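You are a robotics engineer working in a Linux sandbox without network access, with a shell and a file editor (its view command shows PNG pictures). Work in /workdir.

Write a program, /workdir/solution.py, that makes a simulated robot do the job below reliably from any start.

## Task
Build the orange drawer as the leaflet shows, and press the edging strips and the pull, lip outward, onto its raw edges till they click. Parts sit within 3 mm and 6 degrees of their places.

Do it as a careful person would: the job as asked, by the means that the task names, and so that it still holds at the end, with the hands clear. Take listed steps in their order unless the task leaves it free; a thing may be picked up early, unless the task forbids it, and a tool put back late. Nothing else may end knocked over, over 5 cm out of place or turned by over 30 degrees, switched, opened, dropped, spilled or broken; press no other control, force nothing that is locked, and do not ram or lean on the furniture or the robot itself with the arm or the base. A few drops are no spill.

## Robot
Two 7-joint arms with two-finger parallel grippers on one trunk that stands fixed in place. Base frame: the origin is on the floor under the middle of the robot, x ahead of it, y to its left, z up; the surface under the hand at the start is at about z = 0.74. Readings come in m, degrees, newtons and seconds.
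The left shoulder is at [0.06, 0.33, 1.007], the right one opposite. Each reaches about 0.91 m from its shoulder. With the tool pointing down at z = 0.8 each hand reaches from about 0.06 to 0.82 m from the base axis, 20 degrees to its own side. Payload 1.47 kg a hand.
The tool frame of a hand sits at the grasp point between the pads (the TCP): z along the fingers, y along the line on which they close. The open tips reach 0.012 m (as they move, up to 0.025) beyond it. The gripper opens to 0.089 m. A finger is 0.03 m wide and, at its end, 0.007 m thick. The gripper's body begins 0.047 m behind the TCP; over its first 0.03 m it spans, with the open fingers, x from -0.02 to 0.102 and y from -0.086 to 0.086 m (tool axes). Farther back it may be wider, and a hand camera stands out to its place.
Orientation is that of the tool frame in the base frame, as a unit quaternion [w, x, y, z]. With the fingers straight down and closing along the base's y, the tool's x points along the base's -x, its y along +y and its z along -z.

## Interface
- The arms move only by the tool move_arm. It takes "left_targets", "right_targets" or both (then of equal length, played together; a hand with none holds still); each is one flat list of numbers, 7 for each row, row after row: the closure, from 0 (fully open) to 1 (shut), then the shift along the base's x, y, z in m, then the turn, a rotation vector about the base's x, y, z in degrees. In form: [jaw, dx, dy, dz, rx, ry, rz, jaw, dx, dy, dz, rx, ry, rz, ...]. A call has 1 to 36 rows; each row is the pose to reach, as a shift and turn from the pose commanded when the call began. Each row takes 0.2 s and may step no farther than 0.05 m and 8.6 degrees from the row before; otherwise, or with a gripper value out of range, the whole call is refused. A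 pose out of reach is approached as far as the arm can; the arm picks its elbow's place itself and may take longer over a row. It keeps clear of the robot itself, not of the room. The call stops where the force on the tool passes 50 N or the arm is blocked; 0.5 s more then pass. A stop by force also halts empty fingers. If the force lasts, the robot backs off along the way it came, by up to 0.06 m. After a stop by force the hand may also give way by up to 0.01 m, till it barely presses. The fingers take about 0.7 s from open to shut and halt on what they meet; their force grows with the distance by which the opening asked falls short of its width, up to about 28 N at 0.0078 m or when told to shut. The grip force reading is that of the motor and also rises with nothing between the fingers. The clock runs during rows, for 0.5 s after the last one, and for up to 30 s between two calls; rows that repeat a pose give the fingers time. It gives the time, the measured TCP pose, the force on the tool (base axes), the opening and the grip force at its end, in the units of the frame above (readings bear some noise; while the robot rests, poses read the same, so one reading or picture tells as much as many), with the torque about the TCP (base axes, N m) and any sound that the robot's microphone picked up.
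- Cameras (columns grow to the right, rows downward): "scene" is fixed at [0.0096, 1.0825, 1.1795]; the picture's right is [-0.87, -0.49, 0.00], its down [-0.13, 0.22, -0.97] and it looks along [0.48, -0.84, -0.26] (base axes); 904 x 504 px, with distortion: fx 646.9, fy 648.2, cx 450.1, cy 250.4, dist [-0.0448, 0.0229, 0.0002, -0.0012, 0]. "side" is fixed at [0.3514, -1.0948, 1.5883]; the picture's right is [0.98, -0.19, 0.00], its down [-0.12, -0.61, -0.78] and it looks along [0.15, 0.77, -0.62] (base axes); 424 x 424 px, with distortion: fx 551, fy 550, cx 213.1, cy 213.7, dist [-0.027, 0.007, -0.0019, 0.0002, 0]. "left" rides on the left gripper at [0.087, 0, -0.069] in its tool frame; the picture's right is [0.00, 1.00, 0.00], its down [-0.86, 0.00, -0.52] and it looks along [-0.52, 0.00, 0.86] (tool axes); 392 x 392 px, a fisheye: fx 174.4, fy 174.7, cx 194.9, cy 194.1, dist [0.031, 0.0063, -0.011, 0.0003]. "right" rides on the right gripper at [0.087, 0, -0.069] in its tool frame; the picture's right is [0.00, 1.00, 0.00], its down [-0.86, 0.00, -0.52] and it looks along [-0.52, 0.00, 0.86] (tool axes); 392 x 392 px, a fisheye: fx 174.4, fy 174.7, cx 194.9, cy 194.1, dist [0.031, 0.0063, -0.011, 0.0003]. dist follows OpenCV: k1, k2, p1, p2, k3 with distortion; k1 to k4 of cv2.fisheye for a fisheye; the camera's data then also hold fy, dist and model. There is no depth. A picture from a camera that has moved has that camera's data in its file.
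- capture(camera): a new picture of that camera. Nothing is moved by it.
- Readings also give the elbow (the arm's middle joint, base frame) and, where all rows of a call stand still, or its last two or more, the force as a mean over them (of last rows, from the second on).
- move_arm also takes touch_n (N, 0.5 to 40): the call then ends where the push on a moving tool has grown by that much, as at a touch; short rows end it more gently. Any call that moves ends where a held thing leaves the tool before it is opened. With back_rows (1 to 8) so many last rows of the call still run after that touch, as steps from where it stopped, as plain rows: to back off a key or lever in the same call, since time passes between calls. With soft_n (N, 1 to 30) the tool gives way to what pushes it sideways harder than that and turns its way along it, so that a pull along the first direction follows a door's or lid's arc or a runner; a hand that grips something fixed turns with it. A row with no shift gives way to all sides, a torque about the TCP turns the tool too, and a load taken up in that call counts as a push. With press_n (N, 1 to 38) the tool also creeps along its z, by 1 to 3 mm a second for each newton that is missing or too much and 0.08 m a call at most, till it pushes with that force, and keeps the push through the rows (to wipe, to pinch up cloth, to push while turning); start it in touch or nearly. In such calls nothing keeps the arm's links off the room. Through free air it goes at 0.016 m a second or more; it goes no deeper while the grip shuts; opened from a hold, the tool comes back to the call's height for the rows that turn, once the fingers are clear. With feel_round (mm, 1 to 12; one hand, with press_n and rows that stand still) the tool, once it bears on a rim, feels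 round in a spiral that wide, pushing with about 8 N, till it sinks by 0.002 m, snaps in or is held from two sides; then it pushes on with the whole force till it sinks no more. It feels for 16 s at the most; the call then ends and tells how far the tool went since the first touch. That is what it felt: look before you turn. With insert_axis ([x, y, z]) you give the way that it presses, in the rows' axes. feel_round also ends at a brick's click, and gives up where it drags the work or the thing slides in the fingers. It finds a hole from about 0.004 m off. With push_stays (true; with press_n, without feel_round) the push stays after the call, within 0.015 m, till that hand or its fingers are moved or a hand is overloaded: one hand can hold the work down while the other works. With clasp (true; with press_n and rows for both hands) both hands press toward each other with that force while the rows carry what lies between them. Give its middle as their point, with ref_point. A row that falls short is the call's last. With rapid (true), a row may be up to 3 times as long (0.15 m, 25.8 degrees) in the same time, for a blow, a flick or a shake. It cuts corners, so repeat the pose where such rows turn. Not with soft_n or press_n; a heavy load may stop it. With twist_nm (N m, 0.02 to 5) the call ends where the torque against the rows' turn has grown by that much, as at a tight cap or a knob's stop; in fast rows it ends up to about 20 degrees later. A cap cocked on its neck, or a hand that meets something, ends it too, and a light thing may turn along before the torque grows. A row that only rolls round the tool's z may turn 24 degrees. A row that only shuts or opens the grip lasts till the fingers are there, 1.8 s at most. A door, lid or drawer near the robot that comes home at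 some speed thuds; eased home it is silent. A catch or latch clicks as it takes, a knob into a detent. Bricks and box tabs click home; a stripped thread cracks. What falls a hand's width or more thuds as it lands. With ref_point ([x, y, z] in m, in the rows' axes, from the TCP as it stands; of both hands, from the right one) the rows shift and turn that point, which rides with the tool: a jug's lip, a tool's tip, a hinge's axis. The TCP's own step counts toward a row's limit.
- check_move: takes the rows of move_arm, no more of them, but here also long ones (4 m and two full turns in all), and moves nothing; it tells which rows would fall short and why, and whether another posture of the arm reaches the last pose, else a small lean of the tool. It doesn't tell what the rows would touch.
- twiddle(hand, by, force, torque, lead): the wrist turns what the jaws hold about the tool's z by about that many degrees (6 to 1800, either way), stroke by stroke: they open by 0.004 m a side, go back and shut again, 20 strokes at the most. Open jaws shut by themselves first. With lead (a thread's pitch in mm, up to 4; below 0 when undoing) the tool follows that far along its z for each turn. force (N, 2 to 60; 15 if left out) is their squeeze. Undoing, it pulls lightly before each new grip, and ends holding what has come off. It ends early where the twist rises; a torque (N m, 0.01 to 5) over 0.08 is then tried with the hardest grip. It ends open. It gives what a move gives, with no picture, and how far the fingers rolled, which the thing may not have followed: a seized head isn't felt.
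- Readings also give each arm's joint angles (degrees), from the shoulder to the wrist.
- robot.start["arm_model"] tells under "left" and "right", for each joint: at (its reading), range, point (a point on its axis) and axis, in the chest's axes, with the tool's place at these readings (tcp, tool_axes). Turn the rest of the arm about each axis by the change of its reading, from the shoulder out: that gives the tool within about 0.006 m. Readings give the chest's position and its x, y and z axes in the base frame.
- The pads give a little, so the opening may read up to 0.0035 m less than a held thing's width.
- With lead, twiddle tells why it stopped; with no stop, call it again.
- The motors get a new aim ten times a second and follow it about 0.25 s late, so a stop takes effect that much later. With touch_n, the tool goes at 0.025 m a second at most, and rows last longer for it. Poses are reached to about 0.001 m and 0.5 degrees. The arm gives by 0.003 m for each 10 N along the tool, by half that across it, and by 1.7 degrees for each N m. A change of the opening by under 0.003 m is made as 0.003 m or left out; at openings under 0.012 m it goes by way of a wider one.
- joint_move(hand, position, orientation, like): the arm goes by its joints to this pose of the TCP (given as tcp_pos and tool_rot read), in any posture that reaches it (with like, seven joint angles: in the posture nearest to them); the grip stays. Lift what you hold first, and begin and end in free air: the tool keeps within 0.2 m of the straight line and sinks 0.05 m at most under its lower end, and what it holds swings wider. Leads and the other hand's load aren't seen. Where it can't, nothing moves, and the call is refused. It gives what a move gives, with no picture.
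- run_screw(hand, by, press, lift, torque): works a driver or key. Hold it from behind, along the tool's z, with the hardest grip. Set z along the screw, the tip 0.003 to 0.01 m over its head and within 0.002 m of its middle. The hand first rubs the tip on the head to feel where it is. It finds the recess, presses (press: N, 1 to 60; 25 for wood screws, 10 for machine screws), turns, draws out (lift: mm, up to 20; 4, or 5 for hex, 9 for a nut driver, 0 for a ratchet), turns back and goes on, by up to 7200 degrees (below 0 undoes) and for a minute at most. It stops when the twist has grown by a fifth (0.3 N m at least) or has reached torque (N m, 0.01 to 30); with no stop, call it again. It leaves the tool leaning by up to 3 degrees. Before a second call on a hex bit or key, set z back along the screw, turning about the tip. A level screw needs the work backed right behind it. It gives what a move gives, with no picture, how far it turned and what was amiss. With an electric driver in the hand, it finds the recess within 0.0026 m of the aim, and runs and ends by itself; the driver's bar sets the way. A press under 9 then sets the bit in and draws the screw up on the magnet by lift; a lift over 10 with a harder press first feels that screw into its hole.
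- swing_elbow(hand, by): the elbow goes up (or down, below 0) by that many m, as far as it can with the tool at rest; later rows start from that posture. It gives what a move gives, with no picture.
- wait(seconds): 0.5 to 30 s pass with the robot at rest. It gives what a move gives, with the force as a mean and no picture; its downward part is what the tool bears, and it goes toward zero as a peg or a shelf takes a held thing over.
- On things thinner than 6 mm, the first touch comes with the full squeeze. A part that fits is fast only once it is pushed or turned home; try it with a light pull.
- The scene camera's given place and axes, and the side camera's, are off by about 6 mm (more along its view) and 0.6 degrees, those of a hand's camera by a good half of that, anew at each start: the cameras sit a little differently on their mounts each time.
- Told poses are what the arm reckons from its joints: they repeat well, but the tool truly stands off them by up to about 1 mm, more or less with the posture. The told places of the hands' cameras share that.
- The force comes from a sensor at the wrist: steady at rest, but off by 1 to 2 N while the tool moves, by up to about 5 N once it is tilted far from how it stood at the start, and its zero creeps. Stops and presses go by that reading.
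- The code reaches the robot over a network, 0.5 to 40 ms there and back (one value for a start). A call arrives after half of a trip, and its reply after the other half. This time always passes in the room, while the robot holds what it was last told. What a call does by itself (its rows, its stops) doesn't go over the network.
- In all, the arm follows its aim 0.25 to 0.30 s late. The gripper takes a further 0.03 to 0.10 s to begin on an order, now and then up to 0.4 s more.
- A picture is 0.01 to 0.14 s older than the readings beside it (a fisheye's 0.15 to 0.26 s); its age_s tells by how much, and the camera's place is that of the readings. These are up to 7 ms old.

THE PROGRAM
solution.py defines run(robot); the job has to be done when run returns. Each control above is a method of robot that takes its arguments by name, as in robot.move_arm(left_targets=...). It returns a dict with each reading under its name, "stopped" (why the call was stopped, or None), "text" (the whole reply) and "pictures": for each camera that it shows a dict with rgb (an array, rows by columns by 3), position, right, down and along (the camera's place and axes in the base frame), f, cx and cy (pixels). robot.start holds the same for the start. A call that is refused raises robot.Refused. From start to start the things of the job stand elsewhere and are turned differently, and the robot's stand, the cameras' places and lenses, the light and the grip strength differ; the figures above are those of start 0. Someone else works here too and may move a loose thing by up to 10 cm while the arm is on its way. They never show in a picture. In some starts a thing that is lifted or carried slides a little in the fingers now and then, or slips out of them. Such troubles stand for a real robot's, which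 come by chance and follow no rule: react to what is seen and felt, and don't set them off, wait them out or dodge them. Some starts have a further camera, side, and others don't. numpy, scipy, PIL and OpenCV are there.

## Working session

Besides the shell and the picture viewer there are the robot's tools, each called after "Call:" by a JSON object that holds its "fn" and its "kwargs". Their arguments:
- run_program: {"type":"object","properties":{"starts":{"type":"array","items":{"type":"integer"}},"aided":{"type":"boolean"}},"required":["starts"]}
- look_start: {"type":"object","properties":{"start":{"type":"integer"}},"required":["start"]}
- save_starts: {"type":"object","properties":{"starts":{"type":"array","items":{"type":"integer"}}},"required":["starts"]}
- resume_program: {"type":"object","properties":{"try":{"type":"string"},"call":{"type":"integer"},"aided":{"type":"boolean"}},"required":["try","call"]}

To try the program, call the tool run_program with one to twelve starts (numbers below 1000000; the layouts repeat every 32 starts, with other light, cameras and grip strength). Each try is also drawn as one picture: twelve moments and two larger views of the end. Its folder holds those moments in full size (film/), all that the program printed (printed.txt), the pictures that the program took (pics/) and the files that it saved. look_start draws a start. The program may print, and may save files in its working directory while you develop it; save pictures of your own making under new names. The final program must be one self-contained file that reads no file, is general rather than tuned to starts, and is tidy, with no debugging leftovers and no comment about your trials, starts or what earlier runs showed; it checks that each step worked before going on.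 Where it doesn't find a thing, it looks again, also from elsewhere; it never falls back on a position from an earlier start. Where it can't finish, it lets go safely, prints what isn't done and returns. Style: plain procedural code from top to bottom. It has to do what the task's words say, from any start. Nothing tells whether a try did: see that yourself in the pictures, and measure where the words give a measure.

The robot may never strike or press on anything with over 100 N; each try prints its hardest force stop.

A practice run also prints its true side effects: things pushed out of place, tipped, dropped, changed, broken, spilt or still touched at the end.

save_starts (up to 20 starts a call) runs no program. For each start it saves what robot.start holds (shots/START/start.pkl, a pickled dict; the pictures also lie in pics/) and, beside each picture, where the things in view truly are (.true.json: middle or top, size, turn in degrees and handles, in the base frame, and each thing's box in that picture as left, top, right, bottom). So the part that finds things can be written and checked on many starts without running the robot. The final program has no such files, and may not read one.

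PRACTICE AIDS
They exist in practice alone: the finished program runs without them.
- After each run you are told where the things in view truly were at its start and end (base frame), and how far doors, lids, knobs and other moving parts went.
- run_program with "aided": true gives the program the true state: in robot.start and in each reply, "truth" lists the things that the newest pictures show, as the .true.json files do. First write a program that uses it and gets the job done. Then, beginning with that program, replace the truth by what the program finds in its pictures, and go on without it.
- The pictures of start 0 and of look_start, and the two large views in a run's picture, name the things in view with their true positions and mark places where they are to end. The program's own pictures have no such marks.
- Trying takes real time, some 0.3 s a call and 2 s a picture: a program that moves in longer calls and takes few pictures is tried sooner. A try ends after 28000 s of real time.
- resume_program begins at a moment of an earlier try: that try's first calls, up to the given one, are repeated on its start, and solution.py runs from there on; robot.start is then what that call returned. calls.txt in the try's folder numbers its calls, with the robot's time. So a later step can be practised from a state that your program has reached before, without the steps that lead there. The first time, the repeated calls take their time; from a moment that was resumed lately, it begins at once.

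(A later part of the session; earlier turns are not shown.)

View /workdir/v/a.png

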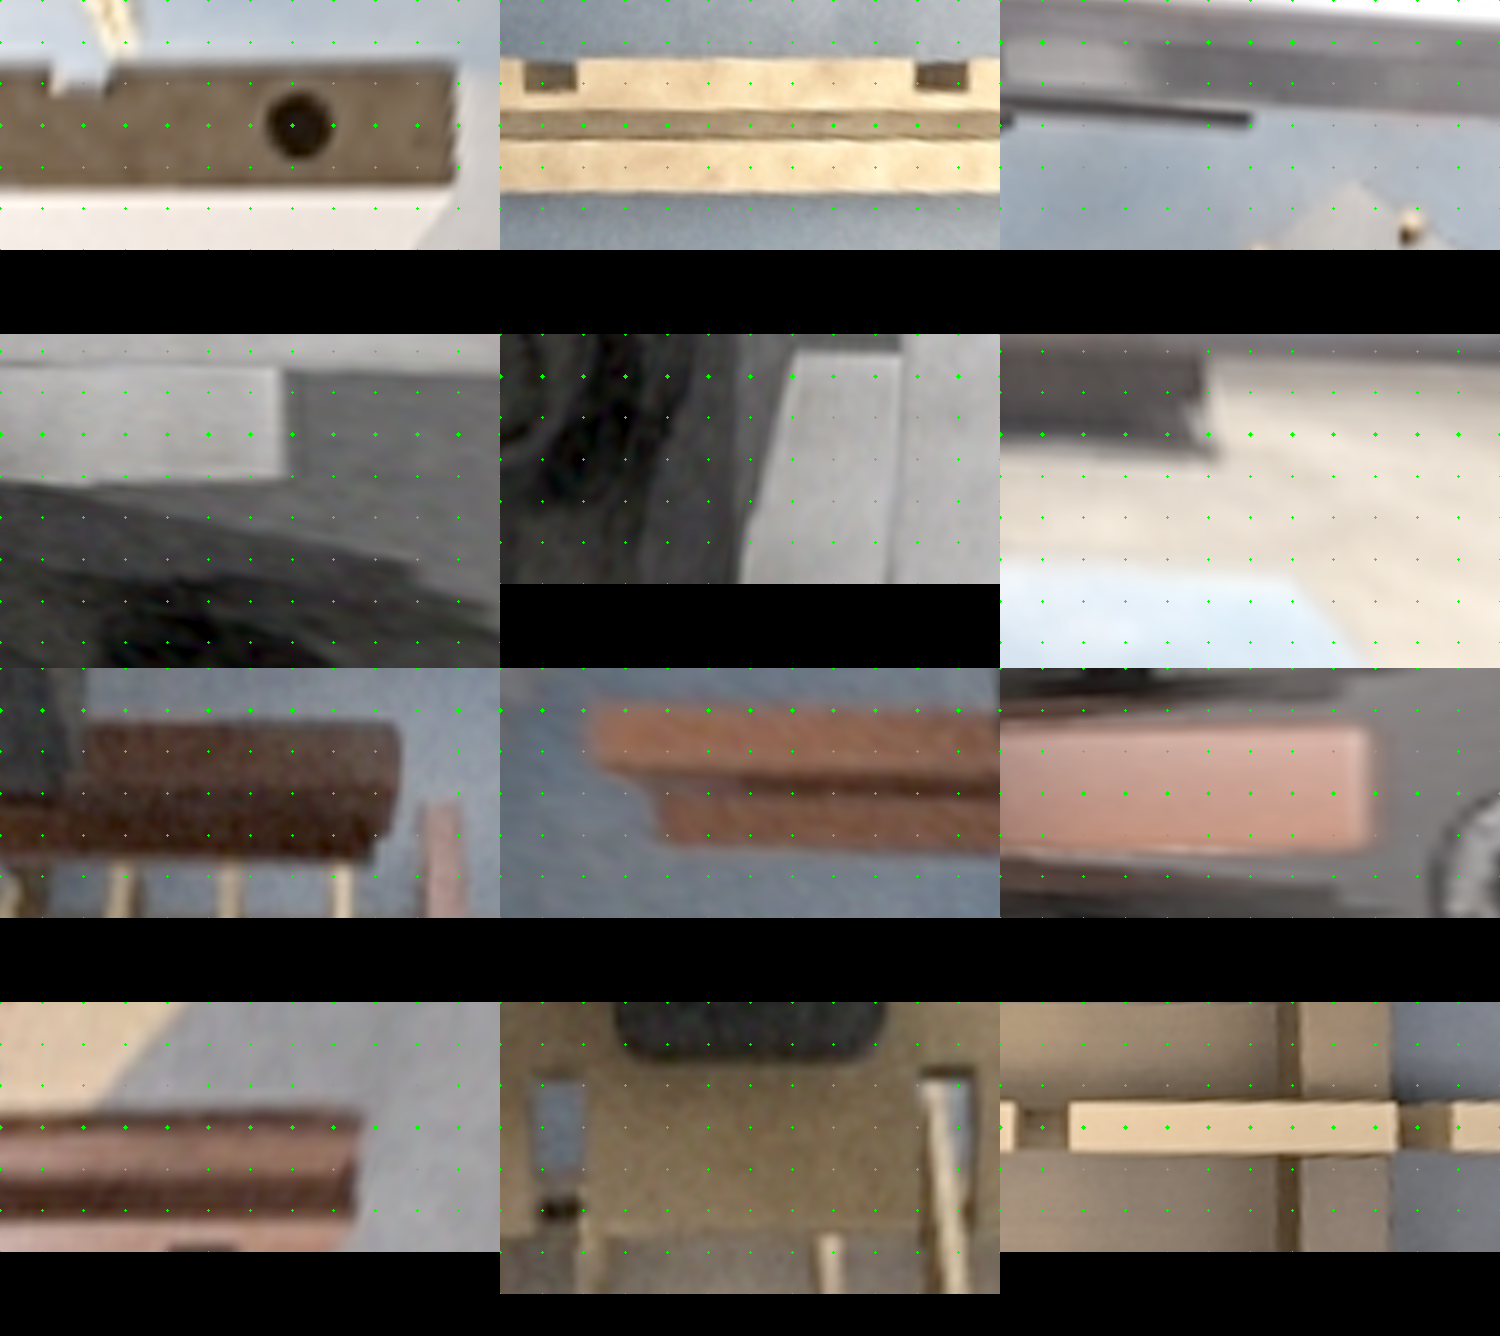

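```bash
cd /workdir; ls; ls src dev runs; wc -l src/*.py dev/*.py; cat mk.sh; cat src/a_geom.py
```

```text
dev
mk.sh
pics
runs
shots
solution.py
src
start0
v
dev:
a_geom_old.py
b4.pkl
base0.py
lay.py
m0.py
m1.py
m2.py
m3.py
m4.py
off.py
t1.py
tr.py
vis0.py
vw.py

runs:
003_start18
004_start18
005_start18
006_start18

src:
a_geom.py
b_motion.py
c_vision.py
z_dev.py
  151 src/a_geom.py
  157 src/b_motion.py
  196 src/c_vision.py
   46 src/z_dev.py
  103 dev/a_geom_old.py
   46 dev/base0.py
   15 dev/lay.py
   20 dev/m0.py
   22 dev/m1.py
   19 dev/m2.py
   18 dev/m3.py
   26 dev/m4.py
   31 dev/off.py
   93 dev/t1.py
    8 dev/tr.py
  149 dev/vis0.py
   11 dev/vw.py
 1111 total
#!/bin/bash
# dev build: mk.sh file...  (files after the base layers)
cd /workdir; for f in src/a_geom.py src/b_motion.py src/c_vision.py "$@" src/z_dev.py; do cat $f; echo; echo; done > solution.py; python3 -c "import ast;ast.parse(open('solution.py').read())"
from itertools import product
from types import SimpleNamespace

import cv2
import numpy as np
from scipy.spatial.transform import Rotation

# ---------------------------------------------------------------- frames

def frame(shift=(0, 0, 0), turn=(0, 0, 0)):
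    """A 4x4 pose from a position and a rotation vector in degrees."""
    pose = np.eye(4)
    pose[:3, :3] = Rotation.from_rotvec(np.array(turn, float), degrees=True).as_matrix()
    pose[:3, 3] = shift
    return pose


def flat(x, y, z, yaw):
    return frame((x, y, z), (0, 0, yaw))


def inv(pose):
    return np.linalg.inv(pose)


def apply(pose, points):
    return np.asarray(points) @ pose[:3, :3].T + pose[:3, 3]


def turn_of(pose):
    return Rotation.from_matrix(pose[:3, :3]).as_rotvec(degrees=True)


def unit(vectors):
    return vectors / (np.linalg.norm(vectors, axis=-1, keepdims=True) + 1e-12)


def wrap(degrees):
    return (degrees + 180) % 360 - 180


def bearing(vector):
    return np.degrees(np.arctan2(vector[1], vector[0]))


def level(pose):
    """The upright frame with this pose's origin and heading."""
    return flat(*pose[:3, 3], bearing(pose[:3, 0]))


def raised(pose, height):
    return frame((0, 0, height)) @ pose


def nudge(axes, change):
    """The motion that a change (mm and degrees) along and about these axes makes."""
    return axes @ frame(np.array(change[:3]) / 1000, change[3:]) @ inv(axes)


def offset(pose, other):
    """Where the other pose lies in this one's axes (mm and degrees)."""
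    between = inv(pose) @ other
    return np.r_[between[:3, 3] * 1000, turn_of(between)]


# ---------------------------------------------------------------- the kit
# A part's frame lies in the middle of its top: x along it, y across, z up.

def box(length, width, top, foot, x=0.0, y=0.0):
    """Two corners of a box, from measures in mm."""
    return np.array([[x - length / 2, y - width / 2, foot], [x + length / 2, y + width / 2, top]]) / 1000


SOLIDS = {
    'bottom': [box(211.4, 171.4, 0, -16)],
    'back': [box(212, 16, 0, -50)],
    'side': [box(139, 16, 0, -50)],
    'front': [box(236, 18, 0, -58)],
    'long divider': [box(187, 6, 0, -38)],
    'short divider': [box(138.6, 6, 0, -38)],
    'long strip': [box(211.4, 15.4, 0, -8), box(209, 3, -8, -15)],
    'short strip': [box(138.4, 15.4, 0, -8), box(136, 3, -8, -15)],
    'pull': [box(235.6, 17.6, 0, -8), box(233, 3, -8, -15), box(100, 13.4, 0, -2, y=-15.5),
             box(100, 2, -2, -9, y=-21.2)],
}
GROOVE = box(300, 3.6, 0, -8)
CUTS = {
    'bottom': [box(50, 14.4, 0, -0.2, y=-78)],
    'back': [GROOVE],
    'side': [GROOVE] + [box(6.7, 4, 0, -50, x, -6) for x in (-23.3, 23.3)],
    'front': [GROOVE],
    'long divider': [box(6.7, 6, 0, -19.5, x) for x in (-46, 0, 46)],
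    'short divider': [box(6.7, 6, -18.5, -38, x) for x in (-23.3, 23.3)],
}
DOWELS = np.array([[-50, 78, 0], [50, 78, 0], [-75, -79, 0], [75, -79, 0],
                   [-98, -50, 0], [-98, 50, 0], [98, -50, 0], [98, 50, 0]]) / 1000
DOWEL_RINGS = np.array([[3.85, 0.4], [3.85, 9.8], [2.8, 11]]) / 1000
DOWEL_BOXES = [box(5, 5, 10, 0, x, y) for x, y, _ in DOWELS * 1000]
SIZE = {kind: np.array([*(boxes[0][1] - boxes[0][0])[:2], -min(b[0, 2] for b in boxes)])
        for kind, boxes in SOLIDS.items()}
WALLS = ('back', 'side', 'front')
DIVIDERS = ('long divider', 'short divider')
STRIPS = ('long strip', 'short strip', 'pull')
ONE_WAY = ('side', 'pull')
TABLE = 0.74
HALF_TURN = flat(0, 0, 0, 180)

# The leaflet's steps: each part's place in the frame of the bottom, whose FRONT label lies at -y.
STEPS = [
    ('back', [flat(0, 0.078, 0.05, 0)]),
    ('side', [flat(-0.098, 0, 0.05, 90), flat(0.098, 0, 0.05, -90)]),
    ('front', [flat(0, -0.079, 0.058, 0)]),
    ('long divider', [flat(0, y, 0.038, 0) for y in (0.0233, -0.0233)]),
    ('short divider', [flat(x, 0, 0.038, 90) for x in (0, -0.046, 0.046)]),
    ('long strip', [flat(0, 0.078, 0.058, 0)]),
    ('short strip', [flat(x, 0, 0.058, 90) for x in (-0.098, 0.098)]),
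    ('pull', [flat(0, -0.079, 0.066, 0)]),
]


def inside(boxes, points):
    found = np.zeros(points.shape[:-1], bool)
    for low, high in boxes:
        found |= np.all((points > low) & (points < high), axis=-1)
    return found


def find_edges(kind):
    """The outer edges of a part in short pieces: their middles and half lengths."""
    solids, cuts = SOLIDS[kind], CUTS.get(kind, [])
    levels = [np.unique(np.round(np.array(solids + cuts)[:, :, a], 6)) for a in range(3)]
    middles, halves = [], []
    for a in range(3):
        along, first, second = np.roll(np.eye(3), -a, axis=0)
        around = 5e-5 * np.array([first + second, first - second, second - first, -first - second])
        between = (levels[a][1:] + levels[a][:-1]) / 2
        for b in levels[(a + 1) % 3]:
            for c in levels[(a + 2) % 3]:
                base = b * first + c * second
                probes = base + between[:, None, None] * along + around
                sharp = (inside(solids, probes) & ~inside(cuts, probes)).sum(1) == 1
                steps = np.diff(np.r_[0, sharp, 0])
                for start, end in zip(levels[a][steps > 0] + 0.001, levels[a][steps < 0] - 0.001):
                    count = int(np.ceil((end - start - 0.0005) / 0.012))
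                    for i in range(count):
                        middles.append(base + (start + (i + 0.5) * (end - start) / count) * along)
                        halves.append((end - start) / count / 2 * along)
    return np.array(middles), np.array(halves)


EDGES = {kind: find_edges(kind) for kind in SOLIDS}
```

```bash
cd /workdir; cat src/b_motion.py; cat src/z_dev.py
```

```text
# ---------------------------------------------------------------- the arms

HANDS = ('left', 'right')
OTHER = {'left': 'right', 'right': 'left'}
SIDE = {'left': 1, 'right': -1}
SHOULDER = {hand: np.array([0.06, 0.33 * SIDE[hand], 1.007]) for hand in HANDS}
CAMERA = np.array([0.087, 0, -0.069])
DOWN = frame(turn=(180, 0, 0))
OPEN = 0.089
TIP = 0.0253
REACH = 0.64
CLEAR_HEIGHT = TABLE + 0.1

cell = SimpleNamespace()


def tool(hand):
    w, x, y, z = cell.reading[hand + '_tool_rot']
    return frame(cell.reading[hand + '_tcp_pos'], Rotation.from_quat([x, y, z, w]).as_rotvec(degrees=True))


def opening(hand):
    return cell.reading[hand + '_grip_width']


def tip_length(width):
    """How far the finger tips stand beyond the TCP at this opening."""
    return np.interp(width, [0.032, 0.048, 0.062, 0.076, OPEN], [TIP, 0.0237, 0.0211, 0.0175, 0.0127])


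def heading(pose):
    """Which way the camera's side of a hand faces, whatever the hand's lean."""
    return bearing([pose[0, 0] - pose[1, 1], pose[1, 0] + pose[0, 1]])


def stretch(hand, pose):
    """The distance from the shoulder to the wrist that a tool pose takes."""
    x, y, z = apply(inv(pose), SHOULDER[hand])
    return np.hypot(np.hypot(x, y) - 0.076, z + 0.247)


def wrist_turn(hand, pose):
    """How far from its middle the last joint stands, roughly, at a tool pose."""
    return wrap(heading(pose) - bearing(pose[:3, 3] - SHOULDER[hand]))


def leaned(hand, pose, pivot=(0, 0, 0)):
    """The pose, leaned toward the shoulder just as far as the arm needs to reach it."""
    point = apply(pose, pivot)
    axes = flat(*point, bearing(point - SHOULDER[hand]))
    for lean in range(46):
        result = nudge(axes, [0, 0, 0, 0, -lean, 0]) @ pose
        if stretch(hand, result) <= REACH:
            break
    return result


def line(start, goal, step=0.045, spin=None):
    """Poses that lead from start to goal; spin is the turn about the vertical on the way."""
    if spin is None:
        spin = wrap(heading(goal) - heading(start))
    shift = goal[:3, 3] - start[:3, 3]
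    lean = turn_of(flat(0, 0, 0, -spin) @ goal @ inv(start))
    count = int(max(np.linalg.norm(shift) / step, (abs(spin) + np.linalg.norm(lean)) / 8.2)) + 1
    poses = []
    for share in np.arange(1, count + 1) / count:
        pose = flat(0, 0, 0, spin * share) @ frame(turn=lean * share) @ start
        pose[:3, 3] = start[:3, 3] + shift * share
        poses.append(pose)
    return poses


def as_rows(hand, start, poses):
    closure = float(np.clip(1 - cell.jaw[hand] / OPEN, 0, 1))
    return [float(value) for pose in poses
            for value in (closure, *(pose[:3, 3] - start[:3, 3]), *turn_of(pose @ inv(start)))]


def follow(hand, poses, **options):
    """Run a hand through the poses. Returns whether it got to the end unstopped."""
    start = tool(hand)
    while poses:
        count = min(len(poses), 36)
        count = next((i for i in range(count) if np.linalg.norm(turn_of(poses[i] @ inv(start))) > 170), count)
        rows = as_rows(hand, start, poses[:count])
        cell.reading = cell.robot.move_arm(**{hand + '_targets': rows}, **options)
        log_call(hand, options)  # DEV
        cell.clicks += 'click' in cell.reading['text']
        if cell.reading['stopped']:
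            return False
        start, poses = poses[count - 1], poses[count:]
    return True


def move(hand, goal, step=0.045, **options):
    return follow(hand, line(tool(hand), goal, step), **options)


def settle(hand, goal):
    """Move in free air, and correct till the reading agrees with the goal."""
    for _ in range(4):
        if not follow(hand, line(tool(hand), goal, 0.02) + [goal]):
            return False
        error = abs(offset(goal, tool(hand)))
        log('   settle', offset(goal, tool(hand)))  # DEV
        if error[:2].max() < 0.16 and error[2] < 0.4 and error[3:].max() < 0.13:
            break
    return True


def set_jaw(hand, width):
    cell.jaw[hand] = width
    follow(hand, [tool(hand)] * 3)


def turn_between(hand, start, goal):
    """The turn about the vertical that keeps the last joint inside its range."""
    joint = cell.reading[hand + '_joint angles'][6] * SIDE[hand]
    now = joint + wrap(wrist_turn(hand, start) - joint)
    swing = wrap(bearing(goal[:3, 3] - SHOULDER[hand]) - bearing(start[:3, 3] - SHOULDER[hand]))
    return wrist_turn(hand, goal) - now + swing


def corners(kind):
    return np.array([corner for solid in SOLIDS[kind] for corner in product(*solid.T)])


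def aloft(hand, pose):
    """The pose, raised till the fingers and their load pass over everything on the table."""
    points = np.array(list(product((-0.015, 0.015), (-0.03, 0.03), [TIP])))
    if cell.held[hand]:
        points = np.r_[points, apply(cell.held[hand].grip, corners(cell.held[hand].kind))]
    return leaned(hand, raised(pose, max(0, CLEAR_HEIGHT - apply(pose, points)[:, 2].min())))


def travel(hand, goal):
    """Go up, across and down to the goal, making wide turns well short of the leaflet."""
    start = tool(hand)
    first, last = aloft(hand, start), aloft(hand, goal)
    spin = turn_between(hand, first, last)
    before, after = first.copy(), last.copy()
    if abs(spin) > 25 or np.linalg.norm(first[:2, 3] - last[:2, 3]) > 0.1:
        for pose in (before, after):
            pose[0, 3] = min(pose[0, 3], cell.turning_x + 0.5 * max(0, pose[2, 3] - 0.88))
    poses = []
    for a, b, turn in ((start, first, None), (first, before, None), (before, after, spin),
                       (after, last, None), (last, goal, None)):
        if not np.allclose(a, b) or turn:
            poses += line(a, b, spin=turn)
    return follow(hand, poses + [goal])


def park(hand):
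    """Take a hand out of the other's way, to its own side of the table."""
    goal = flat(0.33, 0.5 * SIDE[hand], 1.0, 20 * SIDE[hand]) @ DOWN
    if np.linalg.norm(tool(hand)[:3, 3] - goal[:3, 3]) > 0.01:
        travel(hand, goal)
import pickle, time, builtins
np.set_printoptions(precision=2, suppress=True, linewidth=200)
DEV = SimpleNamespace(pics=[], truth=[], calls=0, out=[], t0=time.time())
NAME = {'drawer bottom':'bottom','edge pull strip':'pull','long divider':'long divider','short divider':'short divider','long drawer back':'back','long edging strip':'long strip','short edging strip':'short strip','orange drawer front':'front','slotted drawer side':'side'}
def log(*a):
    with open('log.txt', 'a') as f: builtins.print(f'[{DEV.calls} p{len(DEV.pics)-1}]', *[round(float(x),2) if isinstance(x,(float,np.floating)) else x for x in a], file=f)
def log_call(hand, options):
    r = cell.reading
    extra = [l for l in r['text'].split('\n') if not l.startswith(('left_', 'right_', 'time_s', 'chest', 'left joints', 'right joints'))]
    if extra or options or r['stopped']:
        log('    call', hand, options, np.array(r[hand+'_tcp_pos'])*1000, r[hand+'_force'], r[hand+'_torque'], r[hand+'_grip_width']*1000, ' | '.join(extra).replace('the force on the tool changed by as much as was asked','TOUCH').replace("; the commanded pose now lies on the row's line, as far along as the tool got",''))
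def log_picture(p, data):
    d = dict(vars(p)); del d['image']; d.update(call=DEV.calls, truth=DEV.truth, mount=cell.mount[p.hand].copy(), state=pickle.dumps({k: v for k, v in vars(cell).items() if k not in ('robot', 'reading', 'views', 'free')}))
    DEV.pics.append(d)
def spy(robot):
    def wrapped(name):
        def call(**kw):
            DEV.calls += 1
            r = getattr(robot, name)(**kw)
            DEV.truth = r.get('truth') or DEV.truth
            return r
        return call
    DEV.truth = robot.start.get('truth', [])
    return SimpleNamespace(start=robot.start, Refused=robot.Refused, **{n: wrapped(n) for n in ('move_arm', 'capture', 'check_move', 'joint_move', 'wait', 'swing_elbow')})
def from_truth(tr):
    out = []
    for t in tr:
        k = NAME.get(t['name'])
        if not k: continue
        b = np.array(SOLIDS[k]); c = (b[:,0].min(0)+b[:,1].max(0))/2
        T = flat(*t['centre'], t['yaw']) @ frame(-c)
        if k == 'bottom': T[2,3] = .756
        out.append(SimpleNamespace(kind=k, pose=T, tilt=t['tilt']))
    return out
def log_truth(kind, pose):
    c = [p for p in from_truth(DEV.truth) if p.kind == kind]
    if c:
        p = min(c, key=lambda p: np.linalg.norm(p.pose[:3,3]-pose[:3,3])); log('  truth', kind, offset(level(pose), p.pose)[[0,1,2,5]], 'tilt', p.tilt)
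real_run = run
def run(robot):
    try:
        real_run(spy(robot))
    finally:
        log('real time', time.time()-DEV.t0, 'cpu', time.process_time())
        pickle.dump(DEV.pics, open('pics.pkl', 'wb'))
        if hasattr(cell, 'free'): np.save('free.npy', cell.free)
```

```bash
cd /workdir; cat src/c_vision.py; cat dev/t1.py; cat dev/off.py; cat dev/tr.py dev/vw.py
```

```text
# ---------------------------------------------------------------- measuring in pictures

def snap(hand):
    """A picture of a hand's camera, as brightness and two colour differences."""
    data = cell.robot.capture(camera=hand)['pictures'][hand]
    axes = Rotation.from_matrix(np.array([data['right'], data['down'], data['along']]).T)
    half = opening(hand) * 500
    fingers = [box(34, 16, tip_length(opening(hand)) * 1000 + 1, -70, y=s * (half + 7.5)) for s in (-1, 1)]
    knuckles = [box(36, 45, -18, -70, y=s * (half + 24)) for s in (-1, 1)]
    mix = np.array([[0.33, 1, -0.5], [0.34, 0, 1], [0.33, -1, -0.5]], np.float32)
    picture = SimpleNamespace(
        hand=hand, tool=tool(hand), told=frame(data['position'], axes.as_rotvec(degrees=True)),
        image=data['rgb'].astype(np.float32) @ mix, gripper=fingers + knuckles + [box(76, 150, -48, -200)],
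        focal=np.array([data['f'], data['fy']]), centre=np.array([data['cx'], data['cy']]), dist=data['dist'])
    log_picture(picture, data)  # DEV
    return picture


def eye(picture):
    return picture.told @ cell.mount[picture.hand]


def project(picture, points):
    local = apply(inv(eye(picture)), points)
    radius = np.hypot(local[..., 0], local[..., 1]) + 1e-12
    angle = np.minimum(np.arctan2(radius, local[..., 2]), 1.3)
    scale = angle * np.polyval([*picture.dist[::-1], 1], angle ** 2) / radius
    return local[..., :2] * scale[..., None] * picture.focal + picture.centre


def visible(picture, points, blockers):
    """Which points lie inside the picture and behind neither the gripper nor the blockers."""
    origin = eye(picture)[:3, 3]
    seen = np.linalg.norm(project(picture, points) - picture.centre, axis=-1) < picture.image.shape[0] / 2 - 7
    points = points + unit(origin - points) * 0.0004
    for pose, boxes in [(picture.tool, picture.gripper), *blockers]:
        start = apply(inv(pose), origin)
        rays = (points - origin) @ pose[:3, :3] + 1e-12
        for low, high in boxes:
            a, b = (low - start) / rays, (high - start) / rays
            enter, leave = np.minimum(a, b).max(-1), np.maximum(a, b).min(-1)
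            seen &= (enter >= leave) | (enter >= 1) | (leave <= 0)
    return seen


def solids_of(model, pose):
    """The boxes of a model, which is a list of parts with their places in it."""
    return [(pose @ place, SOLIDS[kind] + DOWEL_BOXES * (kind == 'bottom')) for kind, place in model]


def alone(kind):
    return [(kind, np.eye(4))]


def dowel_outlines(origin):
    """Edge pieces on the dowels' outlines, as they are seen from a point."""
    rays = unit(DOWELS + [0, 0, 0.006] - origin)[:, None]
    sideways = unit(np.cross(rays, [0, 0, 1.0]))
    angles = np.radians([0, 0, 50, 90, 130, 180, 180, 230, 270, 310])[:, None]
    outward = sideways * np.cos(angles) + np.cross(rays, sideways) * np.sin(angles)
    rings = unit(outward * [1, 1, 0])[:, :, None] * DOWEL_RINGS[:, :1] + DOWEL_RINGS[:, 1:] * [0, 0, 1]
    outermost = (rings * outward[:, :, None]).sum(-1).argmax(-1)
    points = np.take_along_axis(rings, outermost[..., None, None], 2)[:, :, 0]
    points[:, [0, 1, 5, 6], 2] = [0.003, 0.008, 0.003, 0.008]
    return (DOWELS[:, None] + points).reshape(-1, 3), np.cross(outward, rays).reshape(-1, 3) * 0.0007


def edges_in_view(picture, model, pose, blockers):
    """The model's edge pieces that the picture can show, with their normals in the picture."""
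    origin = eye(picture)[:3, 3]
    pieces = [(pose @ place, *EDGES[kind]) for kind, place in model]
    if model[0][0] == 'bottom':
        pieces.append((pose, *dowel_outlines(apply(inv(pose), origin))))
    middles = np.concatenate([apply(place, points) for place, points, _ in pieces])
    halves = np.concatenate([spans @ place[:3, :3].T for place, _, spans in pieces])
    spans = project(picture, middles + halves) - project(picture, middles - halves)
    keep = visible(picture, middles, solids_of(model, pose) + list(blockers))
    keep &= np.linalg.norm(spans, axis=1) > 0.6
    middles, halves, spans = middles[keep], halves[keep], spans[keep]
    pixels, tangents = project(picture, middles), unit(spans)
    normals = tangents @ [[0, 1], [-1, 0]]
    # Of two edges that run together in the picture, only the nearer one is measured.
    apart = abs(pixels @ normals.T - (pixels * normals).sum(1))
    along = abs(pixels @ tangents.T - (pixels * tangents).sum(1))
    depth = np.linalg.norm(np.cross(middles - origin, unit(halves)), axis=1)
    keep = ~((apart < 2) & (along < 0.6 * np.linalg.norm(spans, axis=1)) & (abs(tangents @ tangents.T) > 0.95)
             & (depth[:, None] > depth + 0.003)).any(1)
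    return middles[keep], halves[keep], normals[keep]


def scan_edges(picture, model, pose, axes, reach, blockers):
    """For each edge piece in view: where it lies, how its picture moves with the model (pixels for
    each mm and degree about the axes), and the places and strengths of the steps in colour across it."""
    middles, halves, normals = edges_in_view(picture, model, pose, blockers)
    across = np.arange(-reach - 1, reach + 1.01, 0.5)
    profile = np.zeros((0, len(across), 3))
    if len(middles):
        pixels = project(picture, middles[:, None] + np.linspace(-0.86, 0.86, 7)[:, None] * halves[:, None])
        grid = (pixels[:, :, None] + across[:, None] * normals[:, None, None]).astype(np.float32)
        samples = cv2.remap(picture.image, grid.reshape(len(middles), -1, 2), None, cv2.INTER_CUBIC)
        profile = samples.reshape(len(middles), 7, len(across), 3).mean(1)
    slope = np.linalg.norm(profile[:, 2:] - profile[:, :-2], axis=-1)
    before, here, after = slope[:, :-2], slope[:, 1:-1], slope[:, 2:]
    peak = (here >= before) & (here > after)
    places = across[2:-2] + peak * 0.25 * (before - after) / np.minimum(before - 2 * here + after, -1e-6)
    contrast = here / (profile[:, 2:-2, 0] + 30)
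    pixels = project(picture, middles)
    shifts = np.stack([((project(picture, middles + axis * 1e-5) - pixels) * normals).sum(1) * 100
                       for axis in axes[:3, :3].T], axis=1)
    turns = np.cross(apply(inv(axes), middles), shifts) * np.radians(1000)
    return (apply(inv(pose), middles), halves @ pose[:3, :3], np.c_[shifts, turns], places,
            peak * contrast ** 2 / (contrast ** 2 + 0.05 ** 2))


def match(places, strengths, expected, blur):
    """Each edge piece's miss from its likeliest step in colour, and the weight of that step."""
    weights = strengths * np.exp(-0.5 * ((places - expected[:, None]) / blur) ** 2)
    best = (np.arange(len(places)), weights.argmax(1))
    return places[best] - expected, weights[best]


def coarse_change(gains, strengths, spread):
    """Search a few axes at a time for the change that lays most edges on steps in colour."""
    soft = np.pad(cv2.GaussianBlur(cv2.dilate(strengths, np.ones((1, 3))), (5, 1), 0), ((0, 0), (1, 1)))
    middle, change = soft.shape[1] // 2, np.zeros(6)
    for group in ([1, 5], [0], [2, 4], [1, 3], [0]):
        trials = np.tile(change, (21 ** len(group), 1))
        trials[:, group] = np.array(list(product(np.linspace(-2.5, 2.5, 21), repeat=len(group)))) * spread[group]
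        columns = np.clip(np.rint(trials @ gains.T * 2).astype(int) + middle, 0, 2 * middle)
        scores = soft[np.arange(len(soft)), columns].sum(1) - 0.1 * ((trials / spread) ** 2).sum(1)
        change = trials[scores.argmax()]
    return change


def fit(pictures, model, guess, spread, reaches=(8, 3, 2), blockers=(), axes=None):
    """Lay a model's edges on those in the pictures. spread tells how far off the guess may be,
    in mm and degrees, along and about the axes (the guess's level frame unless given)."""
    axes = level(guess) if axes is None else axes
    spread, total = np.array(spread, float), np.zeros(6)
    for reach in reaches:
        scans = [scan_edges(p, model, nudge(axes, total) @ guess, axes, reach, blockers) for p in pictures]
        middles, halves, gains, places, strengths = (np.concatenate(column) for column in zip(*scans))
        change = coarse_change(gains, strengths, spread) if reach > 4 and len(gains) else np.zeros(6)
        for blur in min(reach, 3) * np.array([0.45, 0.4, 0.3, 0.3]):
            misses, weights = match(places, strengths, gains @ change, blur)
            firmness = gains.T @ (gains * weights[:, None]) / 0.16 + np.diag(spread ** -2)
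            change += np.linalg.solve(firmness, gains.T @ (weights * misses) / 0.16 - (total + change) / spread ** 2)
        total += change
    weights = match(places, strengths, gains @ change, 0.8)[1]
    ends = (abs(halves[:, 0]) < 1e-5) & (abs(middles[:, 0]) > SIZE[model[0][0]][0] / 2 - 0.003)
    return SimpleNamespace(pose=nudge(axes, total) @ guess, change=total, firmness=firmness, middles=middles,
                           halves=halves, weights=weights, score=weights.sum() / (len(weights) + 3),
                           ends=weights[ends].sum() / (ends.sum() + 0.5))


def viewpoint(hand, x, y, height, yaw=0, pitch=25):
    """The tool pose that puts the camera this high over a point of the table."""
    return leaned(hand, flat(x, y, TABLE + height, yaw) @ DOWN @ frame(turn=(0, pitch, 0)) @ frame(-CAMERA), CAMERA)


def look_from(hand, pose):
    park(OTHER[hand])
    if not cell.held[hand]:
        cell.jaw[hand] = OPEN
    travel(hand, pose)
    return snap(hand)


def calibrate(hand):
    """Find how the camera sits on the hand, from views all round the drawer's bottom."""
    x, y = cell.drawer[:2, 3]
    ahead = bearing(cell.drawer[:3, 3] - SHOULDER[hand])
    pictures = []
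    for turn, height, pitch, out in ((-95, 0.25, 20, 0), (-90, 0.19, 0, 0.04), (0, 0.2, 15, 0.03),
                                     (0, 0.27, 30, 0), (90, 0.19, 0, 0.04), (95, 0.25, 20, 0)):
        spot = apply(flat(x - 0.02, y, 0, ahead + turn), (out, 0, 0))
        pictures.append(look_from(hand, viewpoint(hand, *spot[:2], height, ahead + turn, pitch)))
    model, wobble = alone('bottom'), np.diag(np.array([0.5, 0.5, 0.5, 0.1, 0.1, 0.1]) ** 2)
    for spread, reach in (((5, 5, 3, 0.3, 0.3, 1), 14), ((2, 2, 2, 0.5, 0.5, 0.5), 5), ((3, 3, 3, 1, 1, 1), 3)):
        prior = np.array([4, 4, 5, 0.4, 0.4, 0.4, 50, 50, 0.3, 0.05, 0.05, 10]) ** -2.0
        so_far = np.r_[offset(np.eye(4), cell.mount[hand]), np.zeros(6)]
        firmness, pull = np.diag(prior), -prior * so_far
        for picture in pictures:
            seen = fit([picture], model, cell.drawer, spread, (reach, 3, 2))
            if seen.score > 0.45:
                by_mount = [offset(seen.pose, nudge(eye(picture), step) @ seen.pose) * 100 for step in np.eye(6) / 100]
                gains = np.c_[-np.array(by_mount).T, np.eye(6)]
                trust = inv(inv(seen.firmness) + wobble)
                firmness += gains.T @ trust @ gains
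                pull += gains.T @ trust @ offset(cell.drawer, seen.pose)
            if reach == 3: log('  cal', round(seen.score, 2), seen.change)  # DEV
        change = np.linalg.solve(firmness, pull)
        cell.mount[hand] = cell.mount[hand] @ nudge(np.eye(4), change[:6])
        cell.drawer = cell.drawer @ flat(*change[6:8] / 1000, 0, change[11])
    log('mount', hand, offset(np.eye(4), cell.mount[hand]), offset(np.eye(4), cell.drawer))  # DEV
    return pictures
def grip_of(kind):
    depth = .025 if kind in WALLS else .016 if kind in DIVIDERS else .007
    return frame((-max(0, SIZE[kind][0]/2 - .108), -.0066*(kind=='pull'), TIP-depth))

def pick(hand, part, flip):
    kind = part.kind
    g = grip_of(kind); 
    if flip: g[0,3] *= -1
    g = g @ flat(0,0,0,180*flip) @ DOWN
    park(OTHER[hand])
    cell.jaw[hand] = SIZE[kind][1] + .016 + .014*(kind=='pull')
    travel(hand, raised(part.pose @ g, .04))
    p = snap(hand)
    others = [b for q in cell.loose if q is not part for b in solids_of(alone(q.kind), q.pose)]
    s = fit([p], alone(kind), part.pose, (2,2,.7,.3,.2,1), (12,3,2), others)
    log('pick', kind, s.score, s.ends, s.change)
    goal = level(s.pose) @ g
    move(hand, raised(goal, .028)); move(hand, goal, .005, touch_n=6)
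    set_jaw(hand, 0)
    part.grip = inv(tool(hand)) @ s.pose
    s = fit([snap(hand)], alone(kind), s.pose, (1,1,.5,.1,.2,.5), (12,3,2), axes=tool(hand))
    log(' gripped', opening(hand)*1000, cell.reading[hand+'_force'], s.score, s.ends, s.change)
    part.grip = inv(tool(hand)) @ s.pose
    log(' grip', offset(inv(g), part.grip))
    cell.held[hand] = part; cell.loose = [q for q in cell.loose if q is not part]
    move(hand, raised(tool(hand), .025), .01)

def align(hand, place, height, n=3):
    part = cell.held[hand]
    for i in range(n):
        settle(hand, raised(cell.drawer @ place, height) @ inv(part.grip))
        p = snap(hand)
        s = fit([p], alone(part.kind), p.tool @ part.grip, (1,.3,.5,.1,.3,.3), (8,3,2), axes=p.tool)
        w = fit([p], alone(part.kind), p.tool @ part.grip, (5,.3,4,.1,4,.3), (20,3,2), axes=p.tool)
        part.grip = inv(p.tool) @ s.pose
        d = fit([p], cell.built, cell.drawer, (1,1,.5,.05,.05,.4), (6,3,2), solids_of(alone(part.kind), s.pose))
        cell.drawer = d.pose
        e = offset(raised(cell.drawer @ place, height), s.pose)
        log(' align part', s.score, s.change, 'wide', w.score, w.change, '\n     drawer', d.score, d.change, 'err', e)
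        if abs(e[:2]).max() < .15 and abs(e[5]) < .1: return
    settle(hand, raised(cell.drawer @ place, height) @ inv(part.grip))

def insert(hand, place):
    part = cell.held[hand]; kind = part.kind
    entry = {'long divider': .05, 'short divider': .038}.get(kind, .011 if kind in WALLS else .007)
    away = {'side': (0,-.002,0), 'front': (0,-.002,0), 'short divider': (0,.002,0), 'short strip': (0,.002,0)}.get(kind, (0,0,0))
    top = .062 if kind not in STRIPS else .02
    travel(hand, raised(cell.drawer @ frame(away) @ place, top) @ inv(part.grip))
    align(hand, frame(away) @ place, top, 1)
    h = .052 if kind == 'short divider' else entry + .002
    move(hand, raised(cell.drawer @ frame(away) @ place, h) @ inv(part.grip), .005, touch_n=5)
    align(hand, place, h)
    seat = cell.drawer @ place @ inv(part.grip)
    gap = lambda: (tool(hand)[2,3]-seat[2,3])*1000
    ok = move(hand, raised(tool(hand), entry - .005 - h), .001, touch_n=4)
    log(' entry', ok, gap(), entry*1000)
    if not ok and gap() > entry*1000-2:
        follow(hand, [tool(hand)]*3, press_n=12, feel_round=2)
        log(' felt', gap(), offset(seat, tool(hand)))
    if gap() > 8: move(hand, raised(tool(hand), -gap()/1000+.003), .003, touch_n=15)
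    move(hand, raised(tool(hand), -gap()/1000-.012), .001, touch_n=28 if kind not in DIVIDERS else 12)
    log(' pushed', gap(), cell.clicks)
    cell.held[hand] = None
    set_jaw(hand, opening(hand)+.012)
    move(hand, raised(tool(hand), .04), .015)
    p = snap(hand); log_truth(kind, cell.drawer @ place)
    if kind in STRIPS:
        cell.jaw[hand] = 0
        for x in (0, -.35, .35):
            T = tool(hand); T[:3,3] = apply(cell.drawer @ place, (x*SIZE[kind][0], 0, TIP))
            move(hand, raised(T, .012)); move(hand, raised(T, -.012), .0015, touch_n=28)
            log(' pressed', x, (tool(hand)[2,3]-T[2,3])*1000, cell.clicks); move(hand, raised(T, .012))
        move(hand, raised(seat, .04)); p = snap(hand); log_truth(kind, cell.drawer @ place)
    d = fit([p], cell.built, cell.drawer, (1,1,.5,.05,.05,.4), (6,3,2), solids_of([(kind, place)], cell.drawer))
    s = fit([p], alone(kind), d.pose @ place, (1,1,2,.3,1,.5), (6,3,2), solids_of(cell.built, d.pose))
    log(' placed', d.score, d.change, s.score, s.change)
    cell.drawer = level(d.pose)
    cell.built.append((kind, place))

def run(robot):
    vars(cell).update(robot=robot, reading=robot.start, clicks=0, jaw={h: OPEN for h in HANDS}, held={h: None for h in HANDS}, mount={h: np.eye(4) for h in HANDS}, built=alone('bottom'))
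    T = from_truth(DEV.truth)
    cell.drawer = [p for p in T if p.kind == 'bottom'][0].pose; cell.loose = [p for p in T if p.kind != 'bottom']
    cell.turning_x = max(.4, cell.drawer[0,3]-.03)
    calibrate('right'); calibrate('left')
    for kind, places in STEPS:
        for place in places:
            part = [p for p in cell.loose if p.kind == kind][0]
            hand = 'left' if kind in WALLS or kind == 'pull' else 'right'
            opts = [(f, place @ flat(0,0,0,t)) for f in (0,1) for t in ((0,) if kind in ONE_WAY else (0,180))]
            f, pl = min(opts, key=lambda o: sum(wrist_turn(hand, T @ flat(0,0,0,180*o[0]) @ DOWN)**2 for T in (part.pose, cell.drawer @ o[1])))
            pick(hand, part, f); insert(hand, pl)
    park('left')
"offline access to the program's layers and to the pictures of a run"
import glob,pickle,os,sys,time
from vw import sheet
for f in sorted(glob.glob('/workdir/src/[a-y]_*.py')): exec(compile(open(f).read(),f,'exec'))
if 'run' not in globals(): run=None
exec(open('/workdir/src/z_dev.py').read())
log=lambda *a: print(*[round(float(x),2) if isinstance(x,(float,np.floating)) else x for x in a])
def rundir(r):
    g=sorted(glob.glob(f'/workdir/runs/{r}*')); return g[-1]
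def pics(r):
    out=[];dr=rundir(r)
    for d in pickle.load(open(dr+'/pics.pkl','rb')):
        p=SimpleNamespace(**d)
        if not hasattr(p,'rgb'):
            im=cv2.imread(f"{dr}/pics/{p.call:03d}_{p.hand}.png")
            if im is None: out.append(None); continue
            p.rgb=np.ascontiguousarray(im[:,:,::-1])
        p.image=p.rgb.astype(np.float32)@np.array([[0.33, 1, -0.5], [0.34, 0, 1], [0.33, -1, -0.5]], np.float32);out.append(p)
    return out
def at(p): vars(cell).update(pickle.loads(p.state)); DEV.truth=p.truth; return p
def draw(p,items,k=2,blockers=()):
    im=cv2.resize(p.rgb,None,fx=k,fy=k,interpolation=cv2.INTER_CUBIC)
    for n,(model,T) in enumerate(items):
        m,h,_=edges_in_view(p,model,T,[b for j,(M,U) in enumerate(items) if j!=n for b in solids_of(M,U)])
        for a,b in zip(project(p,m-h*.35),project(p,m+h*.35)):
            cv2.line(im,tuple(np.int32(((a+.5)*k-.5)*16)),tuple(np.int32(((b+.5)*k-.5)*16)),[(0,255,0),(255,0,255),(0,255,255)][n%3],1,cv2.LINE_AA,4)
    return im
def state_items(p):
    it=[(cell.built,cell.drawer)]
    if cell.held[p.hand]: it.append((alone(cell.held[p.hand].kind),p.tool@cell.held[p.hand].grip))
    return it+[(alone(q.kind),q.pose) for q in cell.loose]
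import json,pickle,glob
def truth(s):
    T={}
    for f in glob.glob(f'/workdir/shots/{s}/pics/*.true.json'):
        for t in json.load(open(f))['things']:
            T[(t['name'],tuple(t['centre']))]=t
    return sorted(T.values(),key=lambda t:(t['name'],t['centre']))
def start(s): return pickle.load(open(f'/workdir/shots/{s}/start.pkl','rb'))
import pickle,cv2,numpy as np
def load(r):
    import glob
    return pickle.load(open(glob.glob(f'/workdir/runs/{r}*/pics.pkl')[0],'rb'))
def sheet(ims,cols=4,k=1,name='a'):
    ims=[cv2.resize(np.ascontiguousarray(i),None,fx=k,fy=k,interpolation=cv2.INTER_CUBIC if k>1 else cv2.INTER_AREA) for i in ims]
    ims=[i if i.ndim==3 else np.dstack([i]*3) for i in ims]
    H=max(i.shape[0] for i in ims);W=max(i.shape[1] for i in ims)
    ims=[np.pad(i,((0,H-i.shape[0]),(0,W-i.shape[1]),(0,0))) for i in ims]
    while len(ims)%cols: ims.append(ims[0]*0)
    cv2.imwrite(f'/workdir/v/{name}.png',np.vstack([np.hstack(ims[i:i+cols]) for i in range(0,len(ims),cols)])[:,:,::-1])
```

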